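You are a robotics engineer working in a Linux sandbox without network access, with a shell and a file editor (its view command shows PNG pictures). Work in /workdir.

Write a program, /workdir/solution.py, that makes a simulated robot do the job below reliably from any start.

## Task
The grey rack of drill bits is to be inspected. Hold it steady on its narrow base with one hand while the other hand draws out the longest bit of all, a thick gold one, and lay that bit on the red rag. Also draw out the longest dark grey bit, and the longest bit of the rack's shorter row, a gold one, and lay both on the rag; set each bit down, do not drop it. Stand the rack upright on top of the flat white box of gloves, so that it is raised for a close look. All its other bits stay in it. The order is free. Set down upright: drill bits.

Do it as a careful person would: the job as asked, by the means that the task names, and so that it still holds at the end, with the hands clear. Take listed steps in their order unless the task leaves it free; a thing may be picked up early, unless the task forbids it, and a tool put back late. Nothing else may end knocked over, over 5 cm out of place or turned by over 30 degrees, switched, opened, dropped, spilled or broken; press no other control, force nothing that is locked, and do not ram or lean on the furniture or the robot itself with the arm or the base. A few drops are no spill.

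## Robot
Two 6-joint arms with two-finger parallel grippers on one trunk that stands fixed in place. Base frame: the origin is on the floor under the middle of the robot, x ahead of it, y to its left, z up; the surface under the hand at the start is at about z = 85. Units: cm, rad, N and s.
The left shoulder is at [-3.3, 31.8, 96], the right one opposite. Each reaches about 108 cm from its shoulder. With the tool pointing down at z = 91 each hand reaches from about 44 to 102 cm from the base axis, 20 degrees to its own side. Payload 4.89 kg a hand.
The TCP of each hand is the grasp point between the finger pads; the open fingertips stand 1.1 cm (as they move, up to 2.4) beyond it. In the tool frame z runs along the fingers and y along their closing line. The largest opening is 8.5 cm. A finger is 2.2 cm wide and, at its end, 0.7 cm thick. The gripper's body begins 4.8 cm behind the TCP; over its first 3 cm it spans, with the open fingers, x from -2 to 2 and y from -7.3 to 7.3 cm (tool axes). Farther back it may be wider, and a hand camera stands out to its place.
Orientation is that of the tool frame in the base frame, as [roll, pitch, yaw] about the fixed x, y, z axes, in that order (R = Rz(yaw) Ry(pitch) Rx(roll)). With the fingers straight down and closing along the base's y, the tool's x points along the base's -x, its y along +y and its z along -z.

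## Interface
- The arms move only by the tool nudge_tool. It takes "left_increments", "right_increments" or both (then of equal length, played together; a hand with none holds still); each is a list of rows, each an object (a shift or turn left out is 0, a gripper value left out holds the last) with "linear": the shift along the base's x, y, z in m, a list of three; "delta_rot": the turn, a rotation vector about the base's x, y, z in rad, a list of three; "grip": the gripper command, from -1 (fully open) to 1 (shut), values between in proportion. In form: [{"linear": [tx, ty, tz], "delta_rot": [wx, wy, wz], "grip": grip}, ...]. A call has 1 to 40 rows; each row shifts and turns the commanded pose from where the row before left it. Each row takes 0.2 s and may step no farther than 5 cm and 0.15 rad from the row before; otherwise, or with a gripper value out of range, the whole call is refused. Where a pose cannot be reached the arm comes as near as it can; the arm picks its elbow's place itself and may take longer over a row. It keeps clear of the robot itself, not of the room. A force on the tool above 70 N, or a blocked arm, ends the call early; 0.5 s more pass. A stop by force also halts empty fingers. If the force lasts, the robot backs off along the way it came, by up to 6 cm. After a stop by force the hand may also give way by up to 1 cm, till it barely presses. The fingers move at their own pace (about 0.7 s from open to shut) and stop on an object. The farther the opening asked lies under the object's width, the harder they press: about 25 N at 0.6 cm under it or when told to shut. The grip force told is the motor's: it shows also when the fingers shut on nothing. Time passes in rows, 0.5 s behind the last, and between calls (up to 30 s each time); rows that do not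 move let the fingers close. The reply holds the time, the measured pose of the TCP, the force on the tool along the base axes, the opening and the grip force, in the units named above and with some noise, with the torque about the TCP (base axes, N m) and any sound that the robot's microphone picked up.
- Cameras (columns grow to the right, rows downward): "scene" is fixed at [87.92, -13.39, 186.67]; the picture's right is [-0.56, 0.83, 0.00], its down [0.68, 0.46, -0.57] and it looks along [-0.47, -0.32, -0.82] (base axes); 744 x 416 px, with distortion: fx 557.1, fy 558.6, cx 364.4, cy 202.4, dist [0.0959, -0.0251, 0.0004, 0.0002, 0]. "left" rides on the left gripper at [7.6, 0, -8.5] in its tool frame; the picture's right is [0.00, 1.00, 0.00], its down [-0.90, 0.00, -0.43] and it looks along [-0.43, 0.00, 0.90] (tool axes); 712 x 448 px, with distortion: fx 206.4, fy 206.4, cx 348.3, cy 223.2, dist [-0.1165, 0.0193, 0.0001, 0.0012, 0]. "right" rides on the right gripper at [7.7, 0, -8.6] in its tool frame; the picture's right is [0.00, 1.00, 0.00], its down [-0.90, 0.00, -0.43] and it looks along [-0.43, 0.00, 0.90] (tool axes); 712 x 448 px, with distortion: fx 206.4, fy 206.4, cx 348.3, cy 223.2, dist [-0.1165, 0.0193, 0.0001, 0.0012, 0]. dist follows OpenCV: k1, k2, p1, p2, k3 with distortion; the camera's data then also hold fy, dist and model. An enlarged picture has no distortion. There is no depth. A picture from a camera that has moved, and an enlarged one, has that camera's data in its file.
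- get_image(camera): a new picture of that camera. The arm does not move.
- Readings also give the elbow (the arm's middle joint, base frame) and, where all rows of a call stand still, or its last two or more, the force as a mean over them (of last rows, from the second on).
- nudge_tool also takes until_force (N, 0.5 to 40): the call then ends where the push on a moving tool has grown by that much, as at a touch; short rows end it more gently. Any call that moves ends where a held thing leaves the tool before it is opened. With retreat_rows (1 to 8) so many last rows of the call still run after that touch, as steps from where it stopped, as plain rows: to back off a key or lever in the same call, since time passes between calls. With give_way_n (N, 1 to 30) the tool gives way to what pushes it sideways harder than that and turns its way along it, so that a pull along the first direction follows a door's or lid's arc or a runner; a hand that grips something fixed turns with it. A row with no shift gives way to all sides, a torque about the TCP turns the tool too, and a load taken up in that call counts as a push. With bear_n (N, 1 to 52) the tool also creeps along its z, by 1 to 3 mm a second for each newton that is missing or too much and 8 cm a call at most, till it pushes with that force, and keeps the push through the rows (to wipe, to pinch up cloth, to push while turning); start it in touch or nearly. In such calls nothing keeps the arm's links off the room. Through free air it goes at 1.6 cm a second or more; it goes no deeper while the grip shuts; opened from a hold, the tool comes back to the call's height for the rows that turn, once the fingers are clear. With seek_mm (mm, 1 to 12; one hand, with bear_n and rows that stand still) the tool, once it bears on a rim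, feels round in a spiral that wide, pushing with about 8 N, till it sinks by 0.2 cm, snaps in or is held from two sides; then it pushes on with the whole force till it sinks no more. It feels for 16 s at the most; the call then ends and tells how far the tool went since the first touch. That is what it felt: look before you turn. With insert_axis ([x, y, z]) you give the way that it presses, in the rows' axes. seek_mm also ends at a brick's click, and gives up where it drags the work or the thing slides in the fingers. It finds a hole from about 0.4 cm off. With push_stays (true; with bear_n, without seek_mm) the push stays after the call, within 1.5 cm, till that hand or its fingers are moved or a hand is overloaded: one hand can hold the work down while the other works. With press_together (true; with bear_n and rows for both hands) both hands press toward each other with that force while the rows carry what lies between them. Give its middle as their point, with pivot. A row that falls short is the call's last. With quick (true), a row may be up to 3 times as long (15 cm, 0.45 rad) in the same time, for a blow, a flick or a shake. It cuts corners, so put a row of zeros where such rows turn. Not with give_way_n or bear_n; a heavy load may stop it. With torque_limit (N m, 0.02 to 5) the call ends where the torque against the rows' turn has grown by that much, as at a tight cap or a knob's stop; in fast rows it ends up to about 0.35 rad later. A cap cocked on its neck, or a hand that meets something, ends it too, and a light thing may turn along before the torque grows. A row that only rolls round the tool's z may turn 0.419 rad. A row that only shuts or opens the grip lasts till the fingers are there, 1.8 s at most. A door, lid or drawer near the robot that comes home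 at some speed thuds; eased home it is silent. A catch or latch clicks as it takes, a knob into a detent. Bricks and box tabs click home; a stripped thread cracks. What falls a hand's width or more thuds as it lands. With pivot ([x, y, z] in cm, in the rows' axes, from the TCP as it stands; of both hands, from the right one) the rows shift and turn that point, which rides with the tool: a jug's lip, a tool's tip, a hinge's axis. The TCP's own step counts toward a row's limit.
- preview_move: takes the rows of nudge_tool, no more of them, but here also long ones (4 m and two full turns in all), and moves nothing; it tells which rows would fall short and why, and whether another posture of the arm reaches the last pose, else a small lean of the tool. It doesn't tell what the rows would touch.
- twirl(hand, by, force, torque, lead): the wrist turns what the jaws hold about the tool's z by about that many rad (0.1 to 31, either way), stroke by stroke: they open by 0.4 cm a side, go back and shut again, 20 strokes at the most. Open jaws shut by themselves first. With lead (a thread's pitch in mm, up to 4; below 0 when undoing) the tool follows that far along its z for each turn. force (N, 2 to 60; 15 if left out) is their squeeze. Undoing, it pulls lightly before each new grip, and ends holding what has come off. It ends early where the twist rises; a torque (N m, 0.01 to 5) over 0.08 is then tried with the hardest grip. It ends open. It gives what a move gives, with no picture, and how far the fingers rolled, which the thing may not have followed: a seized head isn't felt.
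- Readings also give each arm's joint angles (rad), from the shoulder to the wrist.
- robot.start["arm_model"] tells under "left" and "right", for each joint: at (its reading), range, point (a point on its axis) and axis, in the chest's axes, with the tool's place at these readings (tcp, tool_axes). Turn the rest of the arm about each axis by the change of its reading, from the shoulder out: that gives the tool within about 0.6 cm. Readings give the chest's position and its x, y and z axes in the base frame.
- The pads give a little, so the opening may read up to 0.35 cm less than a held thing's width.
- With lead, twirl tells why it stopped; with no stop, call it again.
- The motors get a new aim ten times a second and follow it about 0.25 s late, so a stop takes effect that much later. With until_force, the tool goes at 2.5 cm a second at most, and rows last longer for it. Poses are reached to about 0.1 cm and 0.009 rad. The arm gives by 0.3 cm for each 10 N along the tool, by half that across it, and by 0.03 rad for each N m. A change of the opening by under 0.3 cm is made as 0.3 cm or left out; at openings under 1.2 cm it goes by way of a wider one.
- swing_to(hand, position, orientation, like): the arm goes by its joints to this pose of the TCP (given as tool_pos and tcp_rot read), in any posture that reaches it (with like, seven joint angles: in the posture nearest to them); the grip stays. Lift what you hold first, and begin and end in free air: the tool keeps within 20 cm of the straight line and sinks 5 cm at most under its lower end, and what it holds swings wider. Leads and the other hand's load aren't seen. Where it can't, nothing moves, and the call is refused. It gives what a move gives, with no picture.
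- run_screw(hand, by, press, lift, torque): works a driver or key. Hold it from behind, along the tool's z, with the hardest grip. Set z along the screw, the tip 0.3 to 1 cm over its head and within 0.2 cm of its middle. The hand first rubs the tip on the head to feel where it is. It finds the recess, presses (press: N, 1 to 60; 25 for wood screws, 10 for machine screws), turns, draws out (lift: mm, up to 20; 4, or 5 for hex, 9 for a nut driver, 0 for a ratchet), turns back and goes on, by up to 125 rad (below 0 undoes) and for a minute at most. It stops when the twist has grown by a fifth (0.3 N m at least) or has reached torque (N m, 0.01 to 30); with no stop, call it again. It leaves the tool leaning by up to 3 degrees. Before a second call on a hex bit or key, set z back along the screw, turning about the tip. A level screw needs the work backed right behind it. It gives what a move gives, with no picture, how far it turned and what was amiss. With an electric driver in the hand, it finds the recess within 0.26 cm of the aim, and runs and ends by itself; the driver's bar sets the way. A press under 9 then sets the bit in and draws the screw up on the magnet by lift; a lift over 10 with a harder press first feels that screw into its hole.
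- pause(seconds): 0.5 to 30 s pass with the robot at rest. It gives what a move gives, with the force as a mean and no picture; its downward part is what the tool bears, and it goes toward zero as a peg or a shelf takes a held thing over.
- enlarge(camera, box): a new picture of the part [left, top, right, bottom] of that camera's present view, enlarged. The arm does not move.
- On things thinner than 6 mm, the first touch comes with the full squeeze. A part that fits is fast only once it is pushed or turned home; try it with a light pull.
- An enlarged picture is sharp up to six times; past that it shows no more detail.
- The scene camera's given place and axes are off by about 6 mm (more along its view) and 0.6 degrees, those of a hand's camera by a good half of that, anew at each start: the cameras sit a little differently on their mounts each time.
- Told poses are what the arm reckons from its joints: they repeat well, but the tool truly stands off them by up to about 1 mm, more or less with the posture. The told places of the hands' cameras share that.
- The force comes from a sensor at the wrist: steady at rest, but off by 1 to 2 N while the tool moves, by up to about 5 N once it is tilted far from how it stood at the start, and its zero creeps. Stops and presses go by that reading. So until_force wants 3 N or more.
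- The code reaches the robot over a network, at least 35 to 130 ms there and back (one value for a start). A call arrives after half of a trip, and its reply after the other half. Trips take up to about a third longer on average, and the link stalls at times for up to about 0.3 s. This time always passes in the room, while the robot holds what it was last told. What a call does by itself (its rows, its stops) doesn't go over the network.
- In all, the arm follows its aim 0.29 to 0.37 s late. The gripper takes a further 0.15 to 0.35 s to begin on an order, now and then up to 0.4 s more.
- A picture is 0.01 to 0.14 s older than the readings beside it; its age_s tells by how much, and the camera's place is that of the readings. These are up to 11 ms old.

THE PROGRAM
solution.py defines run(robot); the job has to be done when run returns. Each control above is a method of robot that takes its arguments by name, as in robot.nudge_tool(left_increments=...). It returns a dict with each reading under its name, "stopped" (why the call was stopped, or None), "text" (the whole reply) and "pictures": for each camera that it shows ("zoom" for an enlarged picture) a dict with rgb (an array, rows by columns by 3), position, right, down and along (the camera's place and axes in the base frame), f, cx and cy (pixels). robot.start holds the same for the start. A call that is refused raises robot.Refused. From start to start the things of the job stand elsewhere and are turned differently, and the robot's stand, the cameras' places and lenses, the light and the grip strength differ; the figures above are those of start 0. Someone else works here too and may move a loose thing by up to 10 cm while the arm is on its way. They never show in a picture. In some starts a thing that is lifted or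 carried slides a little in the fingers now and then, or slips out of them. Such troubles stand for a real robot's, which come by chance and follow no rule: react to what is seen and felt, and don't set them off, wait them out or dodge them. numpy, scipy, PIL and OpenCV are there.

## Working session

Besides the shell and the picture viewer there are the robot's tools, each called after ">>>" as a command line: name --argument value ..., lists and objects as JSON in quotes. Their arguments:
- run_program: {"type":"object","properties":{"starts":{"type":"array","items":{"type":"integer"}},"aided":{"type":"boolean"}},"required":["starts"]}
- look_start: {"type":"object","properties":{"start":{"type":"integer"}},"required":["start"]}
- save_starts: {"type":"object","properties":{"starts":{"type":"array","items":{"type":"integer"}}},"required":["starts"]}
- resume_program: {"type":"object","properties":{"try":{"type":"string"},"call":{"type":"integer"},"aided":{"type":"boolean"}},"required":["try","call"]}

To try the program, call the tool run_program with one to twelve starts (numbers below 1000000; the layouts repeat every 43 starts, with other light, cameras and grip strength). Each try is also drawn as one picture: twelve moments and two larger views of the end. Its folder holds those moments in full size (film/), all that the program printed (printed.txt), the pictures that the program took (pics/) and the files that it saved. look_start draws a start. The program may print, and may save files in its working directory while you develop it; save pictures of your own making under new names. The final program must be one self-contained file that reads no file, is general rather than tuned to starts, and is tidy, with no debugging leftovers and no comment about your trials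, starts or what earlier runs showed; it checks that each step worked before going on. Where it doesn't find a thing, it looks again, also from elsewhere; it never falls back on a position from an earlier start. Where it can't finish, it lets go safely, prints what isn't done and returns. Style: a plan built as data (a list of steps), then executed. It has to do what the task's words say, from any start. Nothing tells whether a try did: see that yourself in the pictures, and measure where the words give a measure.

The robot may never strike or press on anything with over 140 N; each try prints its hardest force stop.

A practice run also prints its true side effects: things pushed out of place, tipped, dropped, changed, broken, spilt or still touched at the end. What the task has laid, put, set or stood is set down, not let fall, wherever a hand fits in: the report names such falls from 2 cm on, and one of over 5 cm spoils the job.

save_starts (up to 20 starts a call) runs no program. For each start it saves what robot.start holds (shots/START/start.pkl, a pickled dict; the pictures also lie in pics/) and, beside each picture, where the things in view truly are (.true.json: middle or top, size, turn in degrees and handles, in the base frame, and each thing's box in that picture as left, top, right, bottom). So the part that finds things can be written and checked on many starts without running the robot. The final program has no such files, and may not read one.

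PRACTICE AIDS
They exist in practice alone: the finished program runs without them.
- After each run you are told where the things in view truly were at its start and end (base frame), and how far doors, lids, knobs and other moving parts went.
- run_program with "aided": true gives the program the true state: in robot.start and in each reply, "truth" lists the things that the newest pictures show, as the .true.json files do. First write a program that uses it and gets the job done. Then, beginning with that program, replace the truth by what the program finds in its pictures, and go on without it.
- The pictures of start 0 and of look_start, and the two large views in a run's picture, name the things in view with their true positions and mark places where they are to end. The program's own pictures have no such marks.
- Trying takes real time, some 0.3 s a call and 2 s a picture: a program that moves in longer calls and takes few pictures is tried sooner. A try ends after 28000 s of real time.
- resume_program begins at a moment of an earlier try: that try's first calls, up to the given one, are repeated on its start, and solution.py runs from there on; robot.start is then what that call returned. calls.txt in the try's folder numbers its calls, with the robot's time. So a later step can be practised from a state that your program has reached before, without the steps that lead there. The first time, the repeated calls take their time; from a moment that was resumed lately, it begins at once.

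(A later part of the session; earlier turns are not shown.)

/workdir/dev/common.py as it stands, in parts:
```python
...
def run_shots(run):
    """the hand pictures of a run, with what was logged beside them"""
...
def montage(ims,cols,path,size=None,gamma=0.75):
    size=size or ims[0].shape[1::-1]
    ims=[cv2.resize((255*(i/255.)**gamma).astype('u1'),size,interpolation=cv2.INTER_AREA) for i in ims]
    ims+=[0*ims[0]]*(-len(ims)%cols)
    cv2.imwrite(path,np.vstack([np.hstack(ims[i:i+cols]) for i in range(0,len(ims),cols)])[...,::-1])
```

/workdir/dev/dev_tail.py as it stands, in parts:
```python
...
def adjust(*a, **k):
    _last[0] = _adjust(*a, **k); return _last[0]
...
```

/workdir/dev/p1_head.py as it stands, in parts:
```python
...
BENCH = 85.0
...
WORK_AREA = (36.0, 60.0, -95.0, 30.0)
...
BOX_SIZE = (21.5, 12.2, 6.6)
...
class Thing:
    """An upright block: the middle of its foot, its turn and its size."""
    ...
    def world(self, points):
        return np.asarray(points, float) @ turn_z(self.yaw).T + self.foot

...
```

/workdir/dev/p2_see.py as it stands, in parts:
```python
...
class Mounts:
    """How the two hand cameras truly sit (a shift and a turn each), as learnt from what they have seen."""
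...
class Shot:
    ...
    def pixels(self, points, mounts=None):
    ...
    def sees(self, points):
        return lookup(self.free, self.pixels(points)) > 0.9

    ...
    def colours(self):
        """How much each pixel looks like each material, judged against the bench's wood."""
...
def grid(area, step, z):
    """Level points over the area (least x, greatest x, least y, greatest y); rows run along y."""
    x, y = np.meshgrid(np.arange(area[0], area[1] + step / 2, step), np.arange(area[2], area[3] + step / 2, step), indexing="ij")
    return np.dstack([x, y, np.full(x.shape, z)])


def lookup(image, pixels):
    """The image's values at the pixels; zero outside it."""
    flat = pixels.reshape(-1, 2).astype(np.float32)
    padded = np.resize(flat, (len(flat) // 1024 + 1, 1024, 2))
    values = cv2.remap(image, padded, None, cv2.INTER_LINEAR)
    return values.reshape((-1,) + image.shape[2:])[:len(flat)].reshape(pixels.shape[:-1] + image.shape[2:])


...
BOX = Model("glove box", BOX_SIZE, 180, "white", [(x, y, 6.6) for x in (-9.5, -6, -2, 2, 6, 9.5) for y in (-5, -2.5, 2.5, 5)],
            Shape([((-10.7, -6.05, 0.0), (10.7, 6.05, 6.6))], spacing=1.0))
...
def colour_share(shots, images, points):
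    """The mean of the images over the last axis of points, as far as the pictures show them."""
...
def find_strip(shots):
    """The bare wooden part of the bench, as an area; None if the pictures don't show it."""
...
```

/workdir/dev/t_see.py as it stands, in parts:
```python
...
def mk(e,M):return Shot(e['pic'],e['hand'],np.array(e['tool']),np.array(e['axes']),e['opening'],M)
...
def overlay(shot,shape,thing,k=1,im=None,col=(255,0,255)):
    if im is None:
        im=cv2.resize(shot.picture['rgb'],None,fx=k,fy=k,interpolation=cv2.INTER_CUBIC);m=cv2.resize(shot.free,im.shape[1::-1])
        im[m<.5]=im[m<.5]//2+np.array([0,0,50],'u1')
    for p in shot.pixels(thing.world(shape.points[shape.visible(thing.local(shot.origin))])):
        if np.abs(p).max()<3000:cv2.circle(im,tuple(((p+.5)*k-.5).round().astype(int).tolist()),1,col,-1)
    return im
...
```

>>> run_program --starts '[32,119,163,207,251,295,339,383,427,471]'

```text
start 32: the program ran to its end; ended at 224 s after 108 calls; force stops 0; side effects: none; picture: runs/014_start32/film.png
truly, at the start (base frame, cm): drill index middle [41.2, -43.4, 93.2], turned -44.0 degrees; 10 mm drill bit middle [37.2, -40.2, 95.7], turned 40.0 degrees; shop rag middle [48.3, -14.2, 85.1], its own corners [[39.4, -6.0, 85.1], [40.0, -22.7, 85.2], [56.7, -22.2, 85.1], [56.1, -5.5, 85.2]], 100% lying open; 9.5 mm drill bit middle [38.3, -41.2, 95.5], turned 77.0 degrees; 6.8 mm drill bit middle [35.6, -41.7, 93.6], turned -44.0 degrees; box of nitrile gloves middle [48.0, -81.1, 88.3], turned -154.0 degrees; 8.5 mm drill bit middle [41.2, -44.0, 95.1], turned -172.0 degrees; 8 mm drill bit middle [42.1, -44.9, 94.8], turned -135.0 degrees; 7.5 mm drill bit middle [43.0, -45.8, 94.6], turned -98.0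 degrees; 7.2 mm drill bit middle [43.9, -46.6, 94.5], turned -61.0 degrees; 8.7 mm drill bit middle [40.3, -43.1, 95.1], turned 151.0 degrees; 7 mm drill bit middle [44.8, -47.4, 94.4], turned -24.0 degrees; 9 mm drill bit middle [39.3, -42.2, 95.3], turned 114.0 degrees; 5 mm drill bit middle [40.9, -46.7, 92.8], turned -145.0 degrees; 5.2 mm drill bit middle [40.2, -46.1, 92.9], turned 178.0 degrees; 5.5 mm drill bit middle [39.5, -45.4, 93.1], turned 141.0 degrees
truly, at the end (base frame, cm): drill index middle [48.0, -81.5, 99.8], turned 26.0 degrees; 10 mm drill bit middle [48.2, -14.7, 85.6], turned 137.0 degrees; shop rag middle [48.3, -14.2, 85.1], its own corners [[39.4, -6.0, 85.1], [40.0, -22.7, 85.2], [56.7, -22.2, 85.1], [56.1, -5.5, 85.2]], 100% lying open; 9.5 mm drill bit middle [50.6, -16.9, 85.5], turned 136.0 degrees; 6.8 mm drill bit middle [45.7, -12.2, 85.4], turned -44.0 degrees; box of nitrile gloves middle [48.0, -81.1, 88.3], turned -154.0 degrees; 7 mm drill bit middle [53.0, -79.6, 101.0], turned 46.0 degrees; 7.2 mm drill bit middle [51.9, -80.1, 101.1], turned 9.0 degrees; 7.5 mm drill bit middle [50.8, -80.6, 101.2], turned -28.0 degrees; 8 mm drill bit middle [49.7, -81.2, 101.4], turned -65.0 degrees; 8.5 mm drill bit middle [48.6, -81.7, 101.6], turned -102.0 degrees; 8.7 mm drill bit middle [47.4, -82.3, 101.7], turned -139.0 degrees; 9 mm drill bit middle [46.2, -82.9, 101.8], turned -176.0 degrees; 4.2 mm drill bit middle [53.5, -81.8, 99.1], turned 37.0 degrees; 6 mm drill bit middle [47.5, -84.8, 99.8], turned 137.0 degrees; cover screw middle [63.7, -56.3, 85.4], turned 3.0 degrees
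truly, parts that move: tester button slides from 0 (shut) to 3 (open) mm: -0 at the start, -0 to -0 on the way, -0 at the end; servo arm turns from -50 (shut) to 50 (open) degrees: -0 at the start, -0 to -0 on the way, -0 at the end; receiver switch slides from 0 (shut) to 10 (open) mm: 0 at the start, 0 to 0 on the way, 0 at the end
Done.

start 119: the program ran to its end; ended at 224 s after 108 calls; force stops 0; side effects: none; picture: runs/014_start119/film.png
truly, at the start (base frame, cm): drill index middle [51.4, -39.0, 93.2], turned 1.0 degrees; 10 mm drill bit middle [46.4, -39.6, 95.7], turned 85.0 degrees; shop rag middle [53.3, -19.2, 85.1], its own corners [[44.4, -11.0, 85.1], [45.0, -27.7, 85.2], [61.7, -27.2, 85.1], [61.1, -10.5, 85.2]], 100% lying open; 9.5 mm drill bit middle [47.8, -39.6, 95.5], turned 122.0 degrees; 6.8 mm drill bit middle [46.3, -41.8, 93.6], turned 1.0 degrees; box of nitrile gloves middle [59.1, -80.7, 88.3], turned 98.0 degrees; 9 mm drill bit middle [49.2, -39.5, 95.3], turned 159.0 degrees; 8.7 mm drill bit middle [50.5, -39.5, 95.1], turned -164.0 degrees; 6.4 mm drill bit middle [48.5, -41.8, 93.5], turned 75.0 degrees; 8.5 mm drill bit middle [51.9, -39.5, 95.1], turned -127.0 degrees; 6 mm drill bit middle [49.5, -41.7, 93.3], turned 112.0 degrees; 5.8 mm drill bit middle [50.6, -41.7, 93.2], turned 149.0 degrees; 8 mm drill bit middle [53.1, -39.5, 94.8], turned -90.0 degrees; 5.5 mm drill bit middle [51.6, -41.7, 93.1], turned -174.0 degrees; 7.5 mm drill bit middle [54.4, -39.4, 94.6], turned -53.0 degrees; 5.2 mm drill bit middle [52.6, -41.7, 92.9], turned -137.0 degrees
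truly, at the end (base frame, cm): drill index middle [59.4, -80.5, 99.8], turned -83.0 degrees; 10 mm drill bit middle [53.1, -19.1, 85.6], turned 138.0 degrees; shop rag middle [53.3, -19.2, 85.1], its own corners [[44.4, -11.0, 85.1], [45.0, -27.7, 85.2], [61.7, -27.2, 85.1], [60.9, -10.5, 85.2]], 100% lying open; 9.5 mm drill bit middle [55.6, -21.4, 85.5], turned 137.0 degrees; 6.8 mm drill bit middle [50.6, -16.6, 85.4], turned -44.0 degrees; box of nitrile gloves middle [59.1, -80.7, 88.3], turned 98.0 degrees; 9 mm drill bit middle [58.6, -78.4, 101.8], turned 75.0 degrees; 6.4 mm drill bit middle [56.3, -77.9, 100.0], turned -9.0 degrees; 6 mm drill bit middle [56.5, -79.0, 99.8], turned 28.0 degrees; 8.7 mm drill bit middle [58.8, -79.8, 101.7], turned 112.0 degrees; 5.8 mm drill bit middle [56.6, -80.0, 99.8], turned 65.0 degrees; 8.5 mm drill bit middle [59.0, -81.1, 101.6], turned 149.0 degrees; 5.5 mm drill bit middle [56.7, -81.0, 99.6], turned 102.0 degrees; 8 mm drill bit middle [59.1, -82.3, 101.4], turned -174.0 degrees; 5.2 mm drill bit middle [56.9, -82.0, 99.5], turned 139.0 degrees; 5 mm drill bit middle [57.0, -83.0, 99.4], turned 176.0 degrees
truly, parts that move: receiver switch slides from 0 (shut) to 10 (open) mm: 0 at the start, 0 to 0 on the way, 0 at the end
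Done.

start 163: the program ran to its end; ended at 225 s after 108 calls; force stops 0; side effects: none; picture: runs/014_start163/film.png
truly, at the start (base frame, cm): drill index middle [43.1, -37.1, 93.2], turned -163.0 degrees; 10 mm drill bit middle [47.8, -35.1, 95.7], turned -79.0 degrees; shop rag middle [48.3, -14.2, 85.1], its own corners [[39.4, -6.0, 85.1], [40.0, -22.7, 85.2], [56.7, -22.2, 85.1], [56.1, -5.5, 85.2]], 100% lying open; 9.5 mm drill bit middle [46.4, -35.6, 95.5], turned -42.0 degrees; 6.8 mm drill bit middle [47.3, -33.0, 93.6], turned -163.0 degrees; box of nitrile gloves middle [43.0, -71.0, 88.3], turned 179.0 degrees; 8.5 mm drill bit middle [42.6, -36.8, 95.1], turned 69.0 degrees; 8.7 mm drill bit middle [43.8, -36.4, 95.1], turned 32.0 degrees; 9 mm drill bit middle [45.1, -36.0, 95.3], turned -5.0 degrees; 8 mm drill bit middle [41.4, -37.1, 94.8], turned 106.0 degrees; 7.5 mm drill bit middle [40.2, -37.5, 94.6], turned 143.0 degrees; 7.2 mm drill bit middle [39.0, -37.9, 94.5], turned -180.0 degrees; 7 mm drill bit middle [37.9, -38.2, 94.4], turned -143.0 degrees; 5.8 mm drill bit middle [43.2, -34.3, 93.2], turned -15.0 degrees; 5.5 mm drill bit middle [42.2, -34.6, 93.1], turned 22.0 degrees; 6 mm drill bit middle [44.2, -34.0, 93.3], turned -52.0 degrees
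truly, at the end (base frame, cm): drill index middle [43.1, -70.9, 99.8], turned 0.0 degrees; 10 mm drill bit middle [48.4, -14.6, 85.6], turned 138.0 degrees; shop rag middle [48.3, -14.2, 85.1], its own corners [[39.4, -6.0, 85.1], [40.0, -22.7, 85.2], [56.7, -22.2, 85.1], [56.1, -5.5, 85.2]], 100% lying open; 9.5 mm drill bit middle [50.7, -16.7, 85.5], turned 136.0 degrees; 6.8 mm drill bit middle [45.8, -12.0, 85.4], turned -44.0 degrees; box of nitrile gloves middle [43.0, -71.0, 88.3], turned 179.0 degrees; 8.5 mm drill bit middle [43.5, -71.3, 101.6], turned -128.0 degrees; 8.7 mm drill bit middle [42.2, -71.3, 101.7], turned -165.0 degrees; 9 mm drill bit middle [40.8, -71.3, 101.8], turned 158.0 degrees; 8 mm drill bit middle [44.8, -71.4, 101.4], turned -91.0 degrees; 7.5 mm drill bit middle [46.0, -71.4, 101.2], turned -54.0 degrees; 7.2 mm drill bit middle [47.2, -71.4, 101.0], turned -18.0 degrees; 7 mm drill bit middle [48.4, -71.4, 101.0], turned 20.0 degrees; 5.8 mm drill bit middle [42.2, -73.5, 99.7], turned 148.0 degrees; 6.4 mm drill bit middle [40.1, -73.5, 100.0], turned 74.0 degrees; 5 mm drill bit middle [45.1, -73.6, 99.4], turned -102.0 degrees
Done.

start 207: the program ran to its end; ended at 240 s after 108 calls; force stops 0; side effects: none; picture: runs/014_start207/film.png
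truly, at the start (base frame, cm): drill index middle [42.6, -33.5, 93.2], turned 166.0 degrees; 10 mm drill bit middle [47.6, -34.2, 95.7], turned -110.0 degrees; shop rag middle [48.3, -14.2, 85.1], its own corners [[39.4, -6.0, 85.1], [40.0, -22.7, 85.2], [56.7, -22.2, 85.1], [56.1, -5.5, 85.2]], 100% lying open; 9.5 mm drill bit middle [46.2, -33.9, 95.5], turned -73.0 degrees; 6.8 mm drill bit middle [48.2, -32.1, 93.6], turned 166.0 degrees; box of nitrile gloves middle [46.2, -81.1, 88.3], turned -107.0 degrees; 9 mm drill bit middle [44.8, -33.5, 95.3], turned -36.0 degrees; 8.7 mm drill bit middle [43.5, -33.2, 95.1], turned 1.0 degrees; 8.5 mm drill bit middle [42.2, -32.9, 95.1], turned 38.0 degrees; 8 mm drill bit middle [41.0, -32.6, 94.8], turned 75.0 degrees; 7.5 mm drill bit middle [39.8, -32.3, 94.6], turned 112.0 degrees; 7.2 mm drill bit middle [38.6, -32.0, 94.5], turned 149.0 degrees; 7 mm drill bit middle [37.5, -31.7, 94.4], turned -174.0 degrees; 6.4 mm drill bit middle [46.1, -31.6, 93.5], turned -120.0 degrees; 6 mm drill bit middle [45.1, -31.3, 93.3], turned -83.0 degrees; 5.8 mm drill bit middle [44.0, -31.1, 93.2], turned -46.0 degrees
truly, at the end (base frame, cm): drill index middle [46.0, -81.1, 99.8], turned -107.0 degrees; 10 mm drill bit middle [48.5, -14.7, 85.6], turned 136.0 degrees; shop rag middle [48.3, -14.2, 85.1], its own corners [[39.4, -6.0, 85.1], [40.0, -22.7, 85.2], [56.7, -22.3, 85.1], [56.1, -5.6, 85.2]], 100% lying open; 9.5 mm drill bit middle [50.9, -16.9, 85.5], turned 136.0 degrees; 6.8 mm drill bit middle [46.0, -12.1, 85.4], turned -44.0 degrees; box of nitrile gloves middle [46.2, -81.1, 88.3], turned -107.0 degrees; 9 mm drill bit middle [46.2, -78.9, 101.9], turned 51.0 degrees; 6.4 mm drill bit middle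 [44.3, -77.5, 100.1], turned -33.0 degrees; 8.7 mm drill bit middle [45.8, -80.2, 101.7], turned 88.0 degrees; 6 mm drill bit middle [44.0, -78.5, 99.9], turned 4.0 degrees; 5.8 mm drill bit middle [43.7, -79.5, 99.8], turned 41.0 degrees; 8.5 mm drill bit middle [45.5, -81.4, 101.7], turned 125.0 degrees; 5.5 mm drill bit middle [43.4, -80.5, 99.7], turned 78.0 degrees; 8 mm drill bit middle [45.1, -82.7, 101.4], turned 162.0 degrees; 5.2 mm drill bit middle [43.2, -81.5, 99.5], turned 115.0 degrees; 7.5 mm drill bit middle [44.7, -83.8, 101.2], turned -161.0 degrees
truly, parts that move: receiver switch slides from 0 (shut) to 10 (open) mm: 0 at the start, 0 to 0 on the way, 0 at the end; tester button slides from 0 (shut) to 3 (open) mm: -0 at the start, -0 to -0 on the way, -0 at the end; servo arm turns from -50 (shut) to 50 (open) degrees: -0 at the start, -0 to -0 on the way, -0 at the end
Done.

start 251: the program ran to its end; ended at 245 s after 108 calls; force stops 0; side effects: none; picture: runs/014_start251/film.png
truly, at the start (base frame, cm): drill index middle [45.6, -44.6, 93.2], turned 130.0 degrees; 10 mm drill bit middle [49.2, -48.2, 95.7], turned -146.0 degrees; shop rag middle [43.3, -14.2, 85.1], its own corners [[34.4, -6.0, 85.1], [35.0, -22.7, 85.2], [51.7, -22.2, 85.1], [51.1, -5.5, 85.2]], 100% lying open; 9.5 mm drill bit middle [48.2, -47.1, 95.5], turned -109.0 degrees; 6.8 mm drill bit middle [50.9, -46.9, 93.6], turned 130.0 degrees; box of nitrile gloves middle [38.2, -86.2, 88.3], turned -106.0 degrees; 9 mm drill bit middle [47.3, -46.0, 95.3], turned -72.0 degrees; 8.7 mm drill bit middle [46.5, -45.0, 95.1], turned -35.0 degrees; 8.5 mm drill bit middle [45.6, -44.0, 95.1], turned 2.0 degrees; 8 mm drill bit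 middle [44.8, -43.0, 94.8], turned 39.0 degrees; 7.5 mm drill bit middle [44.0, -42.0, 94.6], turned 76.0 degrees; 7.2 mm drill bit middle [43.2, -41.1, 94.5], turned 113.0 degrees; 7 mm drill bit middle [42.5, -40.2, 94.4], turned 150.0 degrees; 6.4 mm drill bit middle [49.5, -45.2, 93.5], turned -156.0 degrees; 6 mm drill bit middle [48.8, -44.4, 93.3], turned -119.0 degrees; 5.8 mm drill bit middle [48.2, -43.6, 93.2], turned -82.0 degrees
truly, at the end (base frame, cm): drill index middle [38.2, -86.1, 99.8], turned -106.0 degrees; 10 mm drill bit middle [43.2, -14.5, 85.6], turned 138.0 degrees; shop rag middle [43.3, -14.2, 85.1], its own corners [[34.4, -6.0, 85.1], [35.0, -22.7, 85.2], [51.7, -22.2, 85.1], [51.1, -5.5, 85.2]], 100% lying open; 9.5 mm drill bit middle [45.6, -16.9, 85.5], turned 137.0 degrees; 6.8 mm drill bit middle [40.5, -12.2, 85.4], turned -44.0 degrees; box of nitrile gloves middle [38.2, -86.2, 88.3], turned -106.0 degrees; 9 mm drill bit middle [38.4, -83.8, 101.9], turned 52.0 degrees; 6.4 mm drill bit middle [36.5, -82.5, 100.1], turned -32.0 degrees; 8.7 mm drill bit middle [38.0, -85.1, 101.7], turned 89.0 degrees; 6 mm drill bit middle [36.2, -83.5, 99.9], turned 5.0 degrees; 8.5 mm drill bit middle [37.7, -86.4, 101.7], turned 126.0 degrees; 5.8 mm drill bit middle [35.9, -84.5, 99.8], turned 42.0 degrees; 5.5 mm drill bit middle [35.6, -85.5, 99.7], turned 79.0 degrees; 8 mm drill bit middle [37.3, -87.6, 101.4], turned 163.0 degrees; 5.2 mm drill bit middle [35.4, -86.5, 99.5], turned 116.0 degrees; cover screw middle [58.7, -56.3, 85.4], turned 3.0 degrees
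truly, parts that move: receiver switch slides from 0 (shut) to 10 (open) mm: 0 at the start, 0 to 0 on the way, 0 at the end; tester button slides from 0 (shut) to 3 (open) mm: -0 at the start, -0 to -0 on the way, -0 at the end
Done.

start 295: the program ran to its end; ended at 77 s after 44 calls; force stops 0; side effects: none; picture: runs/014_start295/film.png
truly, at the start (base frame, cm): drill index middle [43.1, -59.2, 93.2], turned 28.0 degrees; 10 mm drill bit middle [38.9, -62.0, 95.7], turned 112.0 degrees; shop rag middle [43.3, -19.2, 85.1], its own corners [[34.4, -11.0, 85.1], [35.0, -27.7, 85.2], [51.7, -27.2, 85.1], [51.1, -10.5, 85.2]], 100% lying open; 9.5 mm drill bit middle [40.2, -61.4, 95.5], turned 149.0 degrees; 6.8 mm drill bit middle [39.8, -64.0, 93.6], turned 28.0 degrees; box of nitrile gloves middle [39.0, -91.0, 88.3], turned -40.0 degrees; 8.5 mm drill bit middle [43.7, -59.5, 95.1], turned -100.0 degrees; 8.7 mm drill bit middle [42.6, -60.1, 95.1], turned -137.0 degrees; 9 mm drill bit middle [41.4, -60.7, 95.3], turned -174.0 degrees; 8 mm drill bit middle [44.9, -58.9, 94.8], turned -63.0 degrees; 7.5 mm drill bit middle [46.0, -58.3, 94.6], turned -26.0 degrees; 7.2 mm drill bit middle [47.0, -57.7, 94.5], turned 11.0 degrees; 7 mm drill bit middle [48.0, -57.2, 94.4], turned 48.0 degrees; 5.8 mm drill bit middle [43.6, -62.0, 93.2], turned 176.0 degrees; 5.5 mm drill bit middle [44.5, -61.5, 93.1], turned -147.0 degrees; 6 mm drill bit middle [42.7, -62.5, 93.3], turned 139.0 degrees
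truly, at the end (base frame, cm): drill index middle [43.1, -59.2, 93.2], turned 28.0 degrees; 10 mm drill bit middle [38.9, -62.0, 95.7], turned 112.0 degrees; shop rag middle [43.3, -19.2, 85.1], its own corners [[34.4, -11.0, 85.1], [35.0, -27.7, 85.2], [51.7, -27.2, 85.1], [51.1, -10.5, 85.2]], 100% lying open; 9.5 mm drill bit middle [40.2, -61.4, 95.5], turned 149.0 degrees; 6.8 mm drill bit middle [39.8, -64.0, 93.6], turned 28.0 degrees; box of nitrile gloves middle [39.0, -91.0, 88.3], turned -40.0 degrees; 7 mm drill bit middle [48.0, -57.2, 94.4], turned 48.0 degrees; 7.2 mm drill bit middle [47.0, -57.7, 94.5], turned 11.0 degrees; 7.5 mm drill bit middle [46.0, -58.3, 94.6], turned -26.0 degrees; 8 mm drill bit middle [44.9, -58.9, 94.8], turned -63.0 degrees; work lamp middle [85.7, 10.6, 112.4], turned -90.0 degrees; 8.5 mm drill bit middle [43.7, -59.5, 95.1], turned -100.0 degrees; 8.7 mm drill bit middle [42.6, -60.1, 95.1], turned -137.0 degrees; 4 mm drill bit middle [49.4, -58.9, 92.4], turned 75.0 degrees; 9 mm drill bit middle [41.4, -60.7, 95.3], turned -174.0 degrees; 4.2 mm drill bit middle [48.6, -59.3, 92.5], turned 38.0 degrees
Trouble with 'find the rack, the glove box and the rag': the glove box is not to be seen
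Trouble with 'find the rack, the glove box and the rag': the glove box is not to be seen
Trouble with 'find the rack, the glove box and the rag': the glove box is not to be seen
Trouble with 'find the rack, the glove box and the rag': the glove box is not to be seen
the glove box is not to be seen
Not done: find the rack, the glove box and the rag; bring the rack within reach of both hands; hold the rack by its base; lay the longest bit on the rag; lay the longest dark grey bit on the rag; lay the longest bit of the short row on the rag; check the bits on the rag; stand the rack on the glove box

start 339: the program ran to its end; ended at 238 s after 109 calls; force stops 0; side effects: none; picture: runs/014_start339/film.png
truly, at the start (base frame, cm): drill index middle [38.0, -45.1, 93.2], turned -73.0 degrees; 10 mm drill bit middle [36.1, -40.4, 95.7], turned 11.0 degrees; shop rag middle [43.3, -19.2, 85.1], its own corners [[34.4, -11.0, 85.1], [35.0, -27.7, 85.2], [51.7, -27.2, 85.1], [51.1, -10.5, 85.2]], 100% lying open; 9.5 mm drill bit middle [36.5, -41.7, 95.5], turned 48.0 degrees; 6.8 mm drill bit middle [33.9, -40.8, 93.6], turned -73.0 degrees; box of nitrile gloves middle [39.9, -73.9, 88.3], turned -156.0 degrees; 9 mm drill bit middle [36.9, -43.1, 95.3], turned 85.0 degrees; 8.7 mm drill bit middle [37.3, -44.4, 95.1], turned 122.0 degrees; 8.5 mm drill bit middle [37.6, -45.6, 95.1], turned 159.0 degrees; 8 mm drill bit middle [38.0, -46.9, 94.8], turned -164.0 degrees; 7.5 mm drill bit middle [38.4, -48.0, 94.6], turned -127.0 degrees; 7.2 mm drill bit middle [38.7, -49.2, 94.5], turned -90.0 degrees; 6.4 mm drill bit middle [34.5, -43.0, 93.5], turned 1.0 degrees; 7 mm drill bit middle [39.0, -50.3, 94.4], turned -53.0 degrees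; 6 mm drill bit middle [34.8, -44.0, 93.3], turned 38.0 degrees; 5.8 mm drill bit middle [35.1, -45.0, 93.2], turned 75.0 degrees
truly, at the end (base frame, cm): drill index middle [40.0, -73.7, 99.8], turned -156.0 degrees; 10 mm drill bit middle [43.5, -19.7, 85.6], turned 136.0 degrees; shop rag middle [43.3, -19.2, 85.1], its own corners [[34.4, -11.0, 85.1], [35.0, -27.7, 85.2], [51.7, -27.2, 85.1], [51.1, -10.5, 85.2]], 100% lying open; 9.5 mm drill bit middle [45.8, -22.2, 85.5], turned 135.0 degrees; 6.8 mm drill bit middle [41.0, -17.3, 85.4], turned -45.0 degrees; box of nitrile gloves middle [39.9, -73.9, 88.3], turned -156.0 degrees; 9 mm drill bit middle [41.9, -72.3, 101.9], turned 2.0 degrees; 6.4 mm drill bit middle [41.7, -70.0, 100.1], turned -82.0 degrees; 8.7 mm drill bit middle [40.6, -72.9, 101.7], turned 39.0 degrees; 6 mm drill bit middle [40.7, -70.4, 99.9], turned -45.0 degrees; 5.8 mm drill bit middle [39.7, -70.9, 99.8], turned -9.0 degrees; 8.5 mm drill bit middle [39.4, -73.4, 101.7], turned 76.0 degrees; 5.5 mm drill bit middle [38.8, -71.3, 99.7], turned 29.0 degrees; 8 mm drill bit middle [38.2, -73.9, 101.4], turned 113.0 degrees; 5.2 mm drill bit middle [37.9, -71.7, 99.5], turned 65.0 degrees; 5 mm drill bit middle [37.0, -72.1, 99.4], turned 102.0 degrees
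Done.

start 383: the program ran to its end; ended at 240 s after 108 calls; force stops 0; side effects: none; picture: runs/014_start383/film.png
truly, at the start (base frame, cm): drill index middle [48.2, -33.9, 93.2], turned 100.0 degrees; 10 mm drill bit middle [49.6, -38.8, 95.7], turned -176.0 degrees; shop rag middle [48.3, -14.2, 85.1], its own corners [[39.4, -6.0, 85.1], [40.0, -22.7, 85.2], [56.7, -22.2, 85.1], [56.1, -5.5, 85.2]], 100% lying open; 9.5 mm drill bit middle [49.3, -37.4, 95.5], turned -139.0 degrees; 6.8 mm drill bit middle [51.8, -38.6, 93.6], turned 100.0 degrees; box of nitrile gloves middle [42.7, -80.6, 88.3], turned 152.0 degrees; 9 mm drill bit middle [49.1, -36.0, 95.3], turned -102.0 degrees; 8.7 mm drill bit middle [48.8, -34.7, 95.1], turned -65.0 degrees; 6.4 mm drill bit middle [51.4, -36.4, 93.5], turned 174.0 degrees; 8.5 mm drill bit middle [48.6, -33.4, 95.1], turned -28.0 degrees; 6 mm drill bit middle [51.2, -35.3, 93.3], turned -149.0 degrees; 7 mm drill bit middle [47.7, -28.6, 94.4], turned 120.0 degrees; 5.8 mm drill bit middle [51.0, -34.3, 93.2], turned -112.0 degrees; 8 mm drill bit middle [48.4, -32.2, 94.8], turned 9.0 degrees; 7.2 mm drill bit middle [47.9, -29.8, 94.5], turned 83.0 degrees; 5.5 mm drill bit middle [50.8, -33.3, 93.1], turned -75.0 degrees
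truly, at the end (base frame, cm): drill index middle [42.7, -80.5, 99.8], turned -28.0 degrees; 10 mm drill bit middle [48.6, -14.4, 85.6], turned 137.0 degrees; shop rag middle [48.3, -14.2, 85.1], its own corners [[39.4, -6.0, 85.1], [40.0, -22.7, 85.2], [56.7, -22.2, 85.1], [56.1, -5.5, 85.2]], 100% lying open; 9.5 mm drill bit middle [50.9, -16.7, 85.5], turned 136.0 degrees; 6.8 mm drill bit middle [45.8, -11.9, 85.4], turned -44.0 degrees; box of nitrile gloves middle [42.7, -80.6, 88.3], turned 152.0 degrees; 9 mm drill bit middle [40.5, -79.9, 101.8], turned 130.0 degrees; 8.7 mm drill bit middle [41.7, -80.5, 101.7], turned 167.0 degrees; 8.5 mm drill bit middle [42.9, -81.1, 101.6], turned -156.0 degrees; 8 mm drill bit middle [44.0, -81.7, 101.4], turned -119.0 degrees; 7.5 mm drill bit middle [45.1, -82.3, 101.2], turned -82.0 degrees; 7.2 mm drill bit middle [46.2, -82.9, 101.0], turned -45.0 degrees; 6.4 mm drill bit middle [38.8, -81.5, 100.0], turned 46.0 degrees; 6 mm drill bit middle [39.7, -82.0, 99.8], turned 83.0 degrees; 7 mm drill bit middle [47.2, -83.4, 101.0], turned -8.0 degrees; 5.8 mm drill bit middle [40.6, -82.5, 99.7], turned 120.0 degrees
truly, parts that move: tester button slides from 0 (shut) to 3 (open) mm: -0 at the start, -0 to -0 on the way, -0 at the end
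Done.

start 427: the program ran to its end; ended at 228 s after 108 calls; force stops 0; side effects: none; picture: runs/014_start427/film.png
truly, at the start (base frame, cm): drill index middle [49.4, -53.9, 93.2], turned 19.0 degrees; 10 mm drill bit middle [44.8, -56.0, 95.7], turned 103.0 degrees; shop rag middle [53.3, -19.2, 85.1], its own corners [[44.4, -11.0, 85.1], [45.0, -27.7, 85.2], [61.7, -27.2, 85.1], [61.1, -10.5, 85.2]], 100% lying open; 9.5 mm drill bit middle [46.2, -55.5, 95.5], turned 140.0 degrees; 6.8 mm drill bit middle [45.4, -58.1, 93.6], turned 19.0 degrees; box of nitrile gloves middle [50.6, -78.3, 88.3], turned -95.0 degrees; 9 mm drill bit middle [47.5, -55.1, 95.3], turned 177.0 degrees; 8.7 mm drill bit middle [48.8, -54.7, 95.1], turned -146.0 degrees; 8.5 mm drill bit middle [50.0, -54.2, 95.1], turned -109.0 degrees; 8 mm drill bit middle [51.2, -53.8, 94.8], turned -72.0 degrees; 6.4 mm drill bit middle [47.5, -57.4, 93.5], turned 93.0 degrees; 7.5 mm drill bit middle [52.4, -53.5, 94.6], turned -35.0 degrees; 6 mm drill bit middle [48.5, -57.1, 93.3], turned 130.0 degrees; 7.2 mm drill bit middle [53.5, -53.1, 94.5], turned 2.0 degrees; 5.8 mm drill bit middle [49.5, -56.8, 93.2], turned 167.0 degrees; 5.5 mm drill bit middle [50.4, -56.4, 93.1], turned -156.0 degrees
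truly, at the end (base frame, cm): drill index middle [50.5, -78.1, 99.8], turned -95.0 degrees; 10 mm drill bit middle [53.1, -19.8, 85.6], turned 138.0 degrees; shop rag middle [53.3, -19.2, 85.1], its own corners [[44.4, -11.0, 85.1], [45.0, -27.7, 85.2], [61.7, -27.2, 85.1], [61.1, -10.5, 85.2]], 100% lying open; 9.5 mm drill bit middle [55.5, -22.0, 85.5], turned 136.0 degrees; 6.8 mm drill bit middle [50.5, -17.4, 85.4], turned -43.0 degrees; box of nitrile gloves middle [50.6, -78.3, 88.3], turned -95.0 degrees; 9 mm drill bit middle [50.3, -75.9, 101.9], turned 63.0 degrees; 6.4 mm drill bit middle [48.1, -74.9, 100.1], turned -21.0 degrees; 8.7 mm drill bit middle [50.1, -77.2, 101.7], turned 100.0 degrees; 6 mm drill bit middle [48.0, -76.0, 99.9], turned 16.0 degrees; 8.5 mm drill bit middle [50.0, -78.5, 101.7], turned 137.0 degrees; 5.8 mm drill bit middle [48.0, -77.0, 99.8], turned 53.0 degrees; 5.5 mm drill bit middle [47.9, -78.0, 99.7], turned 90.0 degrees; 8 mm drill bit middle [49.9, -79.8, 101.4], turned 174.0 degrees; 5.2 mm drill bit middle [47.8, -79.0, 99.5], turned 127.0 degrees; 7.5 mm drill bit middle [49.8, -81.0, 101.2], turned -149.0 degrees
Done.

start 471: the program ran to its end; ended at 224 s after 108 calls; force stops 0; side effects: none; picture: runs/014_start471/film.png
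truly, at the start (base frame, cm): drill index middle [52.3, -55.8, 93.2], turned -13.0 degrees; 10 mm drill bit middle [47.3, -55.2, 95.7], turned 71.0 degrees; shop rag middle [53.3, -24.2, 85.1], its own corners [[44.4, -16.0, 85.1], [45.0, -32.7, 85.2], [61.7, -32.2, 85.1], [61.1, -15.5, 85.2]], 100% lying open; 9.5 mm drill bit middle [48.7, -55.5, 95.5], turned 108.0 degrees; 6.8 mm drill bit middle [46.7, -57.3, 93.6], turned -13.0 degrees; box of nitrile gloves middle [44.9, -81.9, 88.3], turned -90.0 degrees; 9 mm drill bit middle [50.1, -55.8, 95.3], turned 145.0 degrees; 8.7 mm drill bit middle [51.4, -56.1, 95.1], turned -178.0 degrees; 8.5 mm drill bit middle [52.7, -56.4, 95.1], turned -141.0 degrees; 6.4 mm drill bit middle [48.8, -57.8, 93.5], turned 61.0 degrees; 8 mm drill bit middle [53.9, -56.7, 94.8], turned -104.0 degrees; 6 mm drill bit middle [49.9, -58.0, 93.3], turned 98.0 degrees; 7.5 mm drill bit middle [55.1, -57.0, 94.6], turned -67.0 degrees; 5.8 mm drill bit middle [50.9, -58.2, 93.2], turned 135.0 degrees; 5.5 mm drill bit middle [51.8, -58.5, 93.1], turned 172.0 degrees; 7.2 mm drill bit middle [56.3, -57.2, 94.5], turned -30.0 degrees
truly, at the end (base frame, cm): drill index middle [44.7, -82.0, 99.8], turned -90.0 degrees; 10 mm drill bit middle [53.1, -24.2, 85.6], turned 137.0 degrees; shop rag middle [53.3, -24.2, 85.1], its own corners [[44.4, -16.0, 85.1], [45.0, -32.7, 85.2], [61.7, -32.2, 85.1], [61.1, -15.5, 85.2]], 100% lying open; 9.5 mm drill bit middle [55.6, -26.7, 85.5], turned 137.0 degrees; 6.8 mm drill bit middle [50.7, -21.9, 85.4], turned -44.0 degrees; box of nitrile gloves middle [44.9, -81.9, 88.3], turned -90.0 degrees; 9 mm drill bit middle [44.2, -79.7, 101.9], turned 68.0 degrees; 6.4 mm drill bit middle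 [42.0, -79.0, 100.1], turned -16.0 degrees; 8.7 mm drill bit middle [44.2, -81.1, 101.7], turned 105.0 degrees; 6 mm drill bit middle [42.0, -80.1, 99.9], turned 21.0 degrees; 8.5 mm drill bit middle [44.2, -82.4, 101.7], turned 143.0 degrees; 5.8 mm drill bit middle [42.0, -81.1, 99.8], turned 58.0 degrees; 8 mm drill bit middle [44.2, -83.7, 101.4], turned 179.0 degrees; 5.5 mm drill bit middle [42.0, -82.1, 99.7], turned 95.0 degrees; 5.2 mm drill bit middle [42.0, -83.1, 99.5], turned 133.0 degrees; 7.5 mm drill bit middle [44.2, -84.9, 101.2], turned -144.0 degrees
Done.
```

```bash
cd /workdir && grep -n -E "pic|search|!!" runs/014_start295/log.txt | cut -c1-160 | head -20; cd dev; ./r <<'E'
from t_see import *
S=run_shots('014_start295')
M=Mounts(); ims=[]
b=Thing(39,-91,85,-40,BOX_SIZE)
for e in [S[1],S[3],S[0]]:
    s=mk(e,M)
    ims.append(overlay(s,BOX.shape,b))
    c=s.colours(); ims.append((np.dstack([c['white'],c['grey'],c['wood']])*255).astype('u1'))
    print(lookup(s.tone,s.pixels(b.world(BOX.skin))).round(2)[::4], colour_share([s],[c['white']],b.world(BOX.skin)), adjust([s],BOX,b).support)
    ground = grid(WORK_AREA, 1.0, BENCH).reshape(-1, 3)
    tones = lookup(s.tone, s.pixels(ground[s.sees(ground)]))
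    brown = tones[(tones[:, 0] - tones[:, 1] > 0.25) & (tones[:, 1] < -0.08) & (tones[:, 0] < 0.42)]
    print(len(brown),np.median(brown,0))
montage(ims,2,'out/z.png',gamma=1)
print(find_strip([mk(e,M) for e in S[:2]]))
E
```

```text
3:4.4 pic 0 left survey
4:4.4 pic 1 right survey
5:4.4   search rag [ 42.93 -19.37  90.48] 0.71 cpu 0.6
6:4.4   search glove box [ 37.84 -91.55 140.07] 0.37 cpu 2.0
9:11.9 pic 2 left survey
10:11.9 pic 3 right survey
11:11.9   search rag [ 42.93 -19.27  90.48] 0.69 cpu 0.6
12:11.9   search glove box [ 37.88 -91.7  140.11] 0.37 cpu 1.7
16:20.5 pic 4 left survey
17:20.5 pic 5 right survey
18:20.5   search rag [ 42.81 -19.36   1.05] 0.71 cpu 0.7
19:20.5   search glove box [ 37.85 -91.47 140.09] 0.42 cpu 2.1
22:28.2 pic 6 left survey
23:28.2 pic 7 right survey
24:28.2   search rag [ 42.94 -19.26  90.43] 0.69 cpu 0.7
25:28.2   search glove box [ 37.85 -91.7  140.09] 0.36 cpu 1.9
29:37.0 pic 8 left survey
30:37.0 pic 9 right survey
31:37.0   search rag [ 42.94 -19.39  90.4 ] 0.72 cpu 0.6
32:37.0   search glove box [ 37.84 -91.52 140.08] 0.37 cpu 1.7
[[-0.   -0.11  5.55]
 [ 0.   -0.12  5.51]
 [ 0.   -0.14  5.53]
 [ 0.01 -0.13  5.52]
 [ 0.05 -0.1   5.43]
 [ 0.02 -0.14  5.36]] 0.90258837 [0.82]
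2398 [ 0.31 -0.35  3.58]
[[ 0.02 -0.12  5.53]
 [ 0.02 -0.12  5.51]
 [ 0.02 -0.13  5.51]
 [ 0.01 -0.13  5.5 ]
 [ 0.05 -0.1   5.43]
 [ 0.04 -0.14  5.26]] 0.92973423 [0.79]
2414 [ 0.31 -0.35  3.61]
[[0. 0. 0.]
 [0. 0. 0.]
 [0. 0. 0.]
 [0. 0. 0.]
 [0. 0. 0.]
 [0. 0. 0.]] 0.0 [0.15]
1987 [ 0.23 -0.33  3.56]
(np.float64(28.5), np.float64(57.5), np.float64(-120.5), np.float64(25.0))
```

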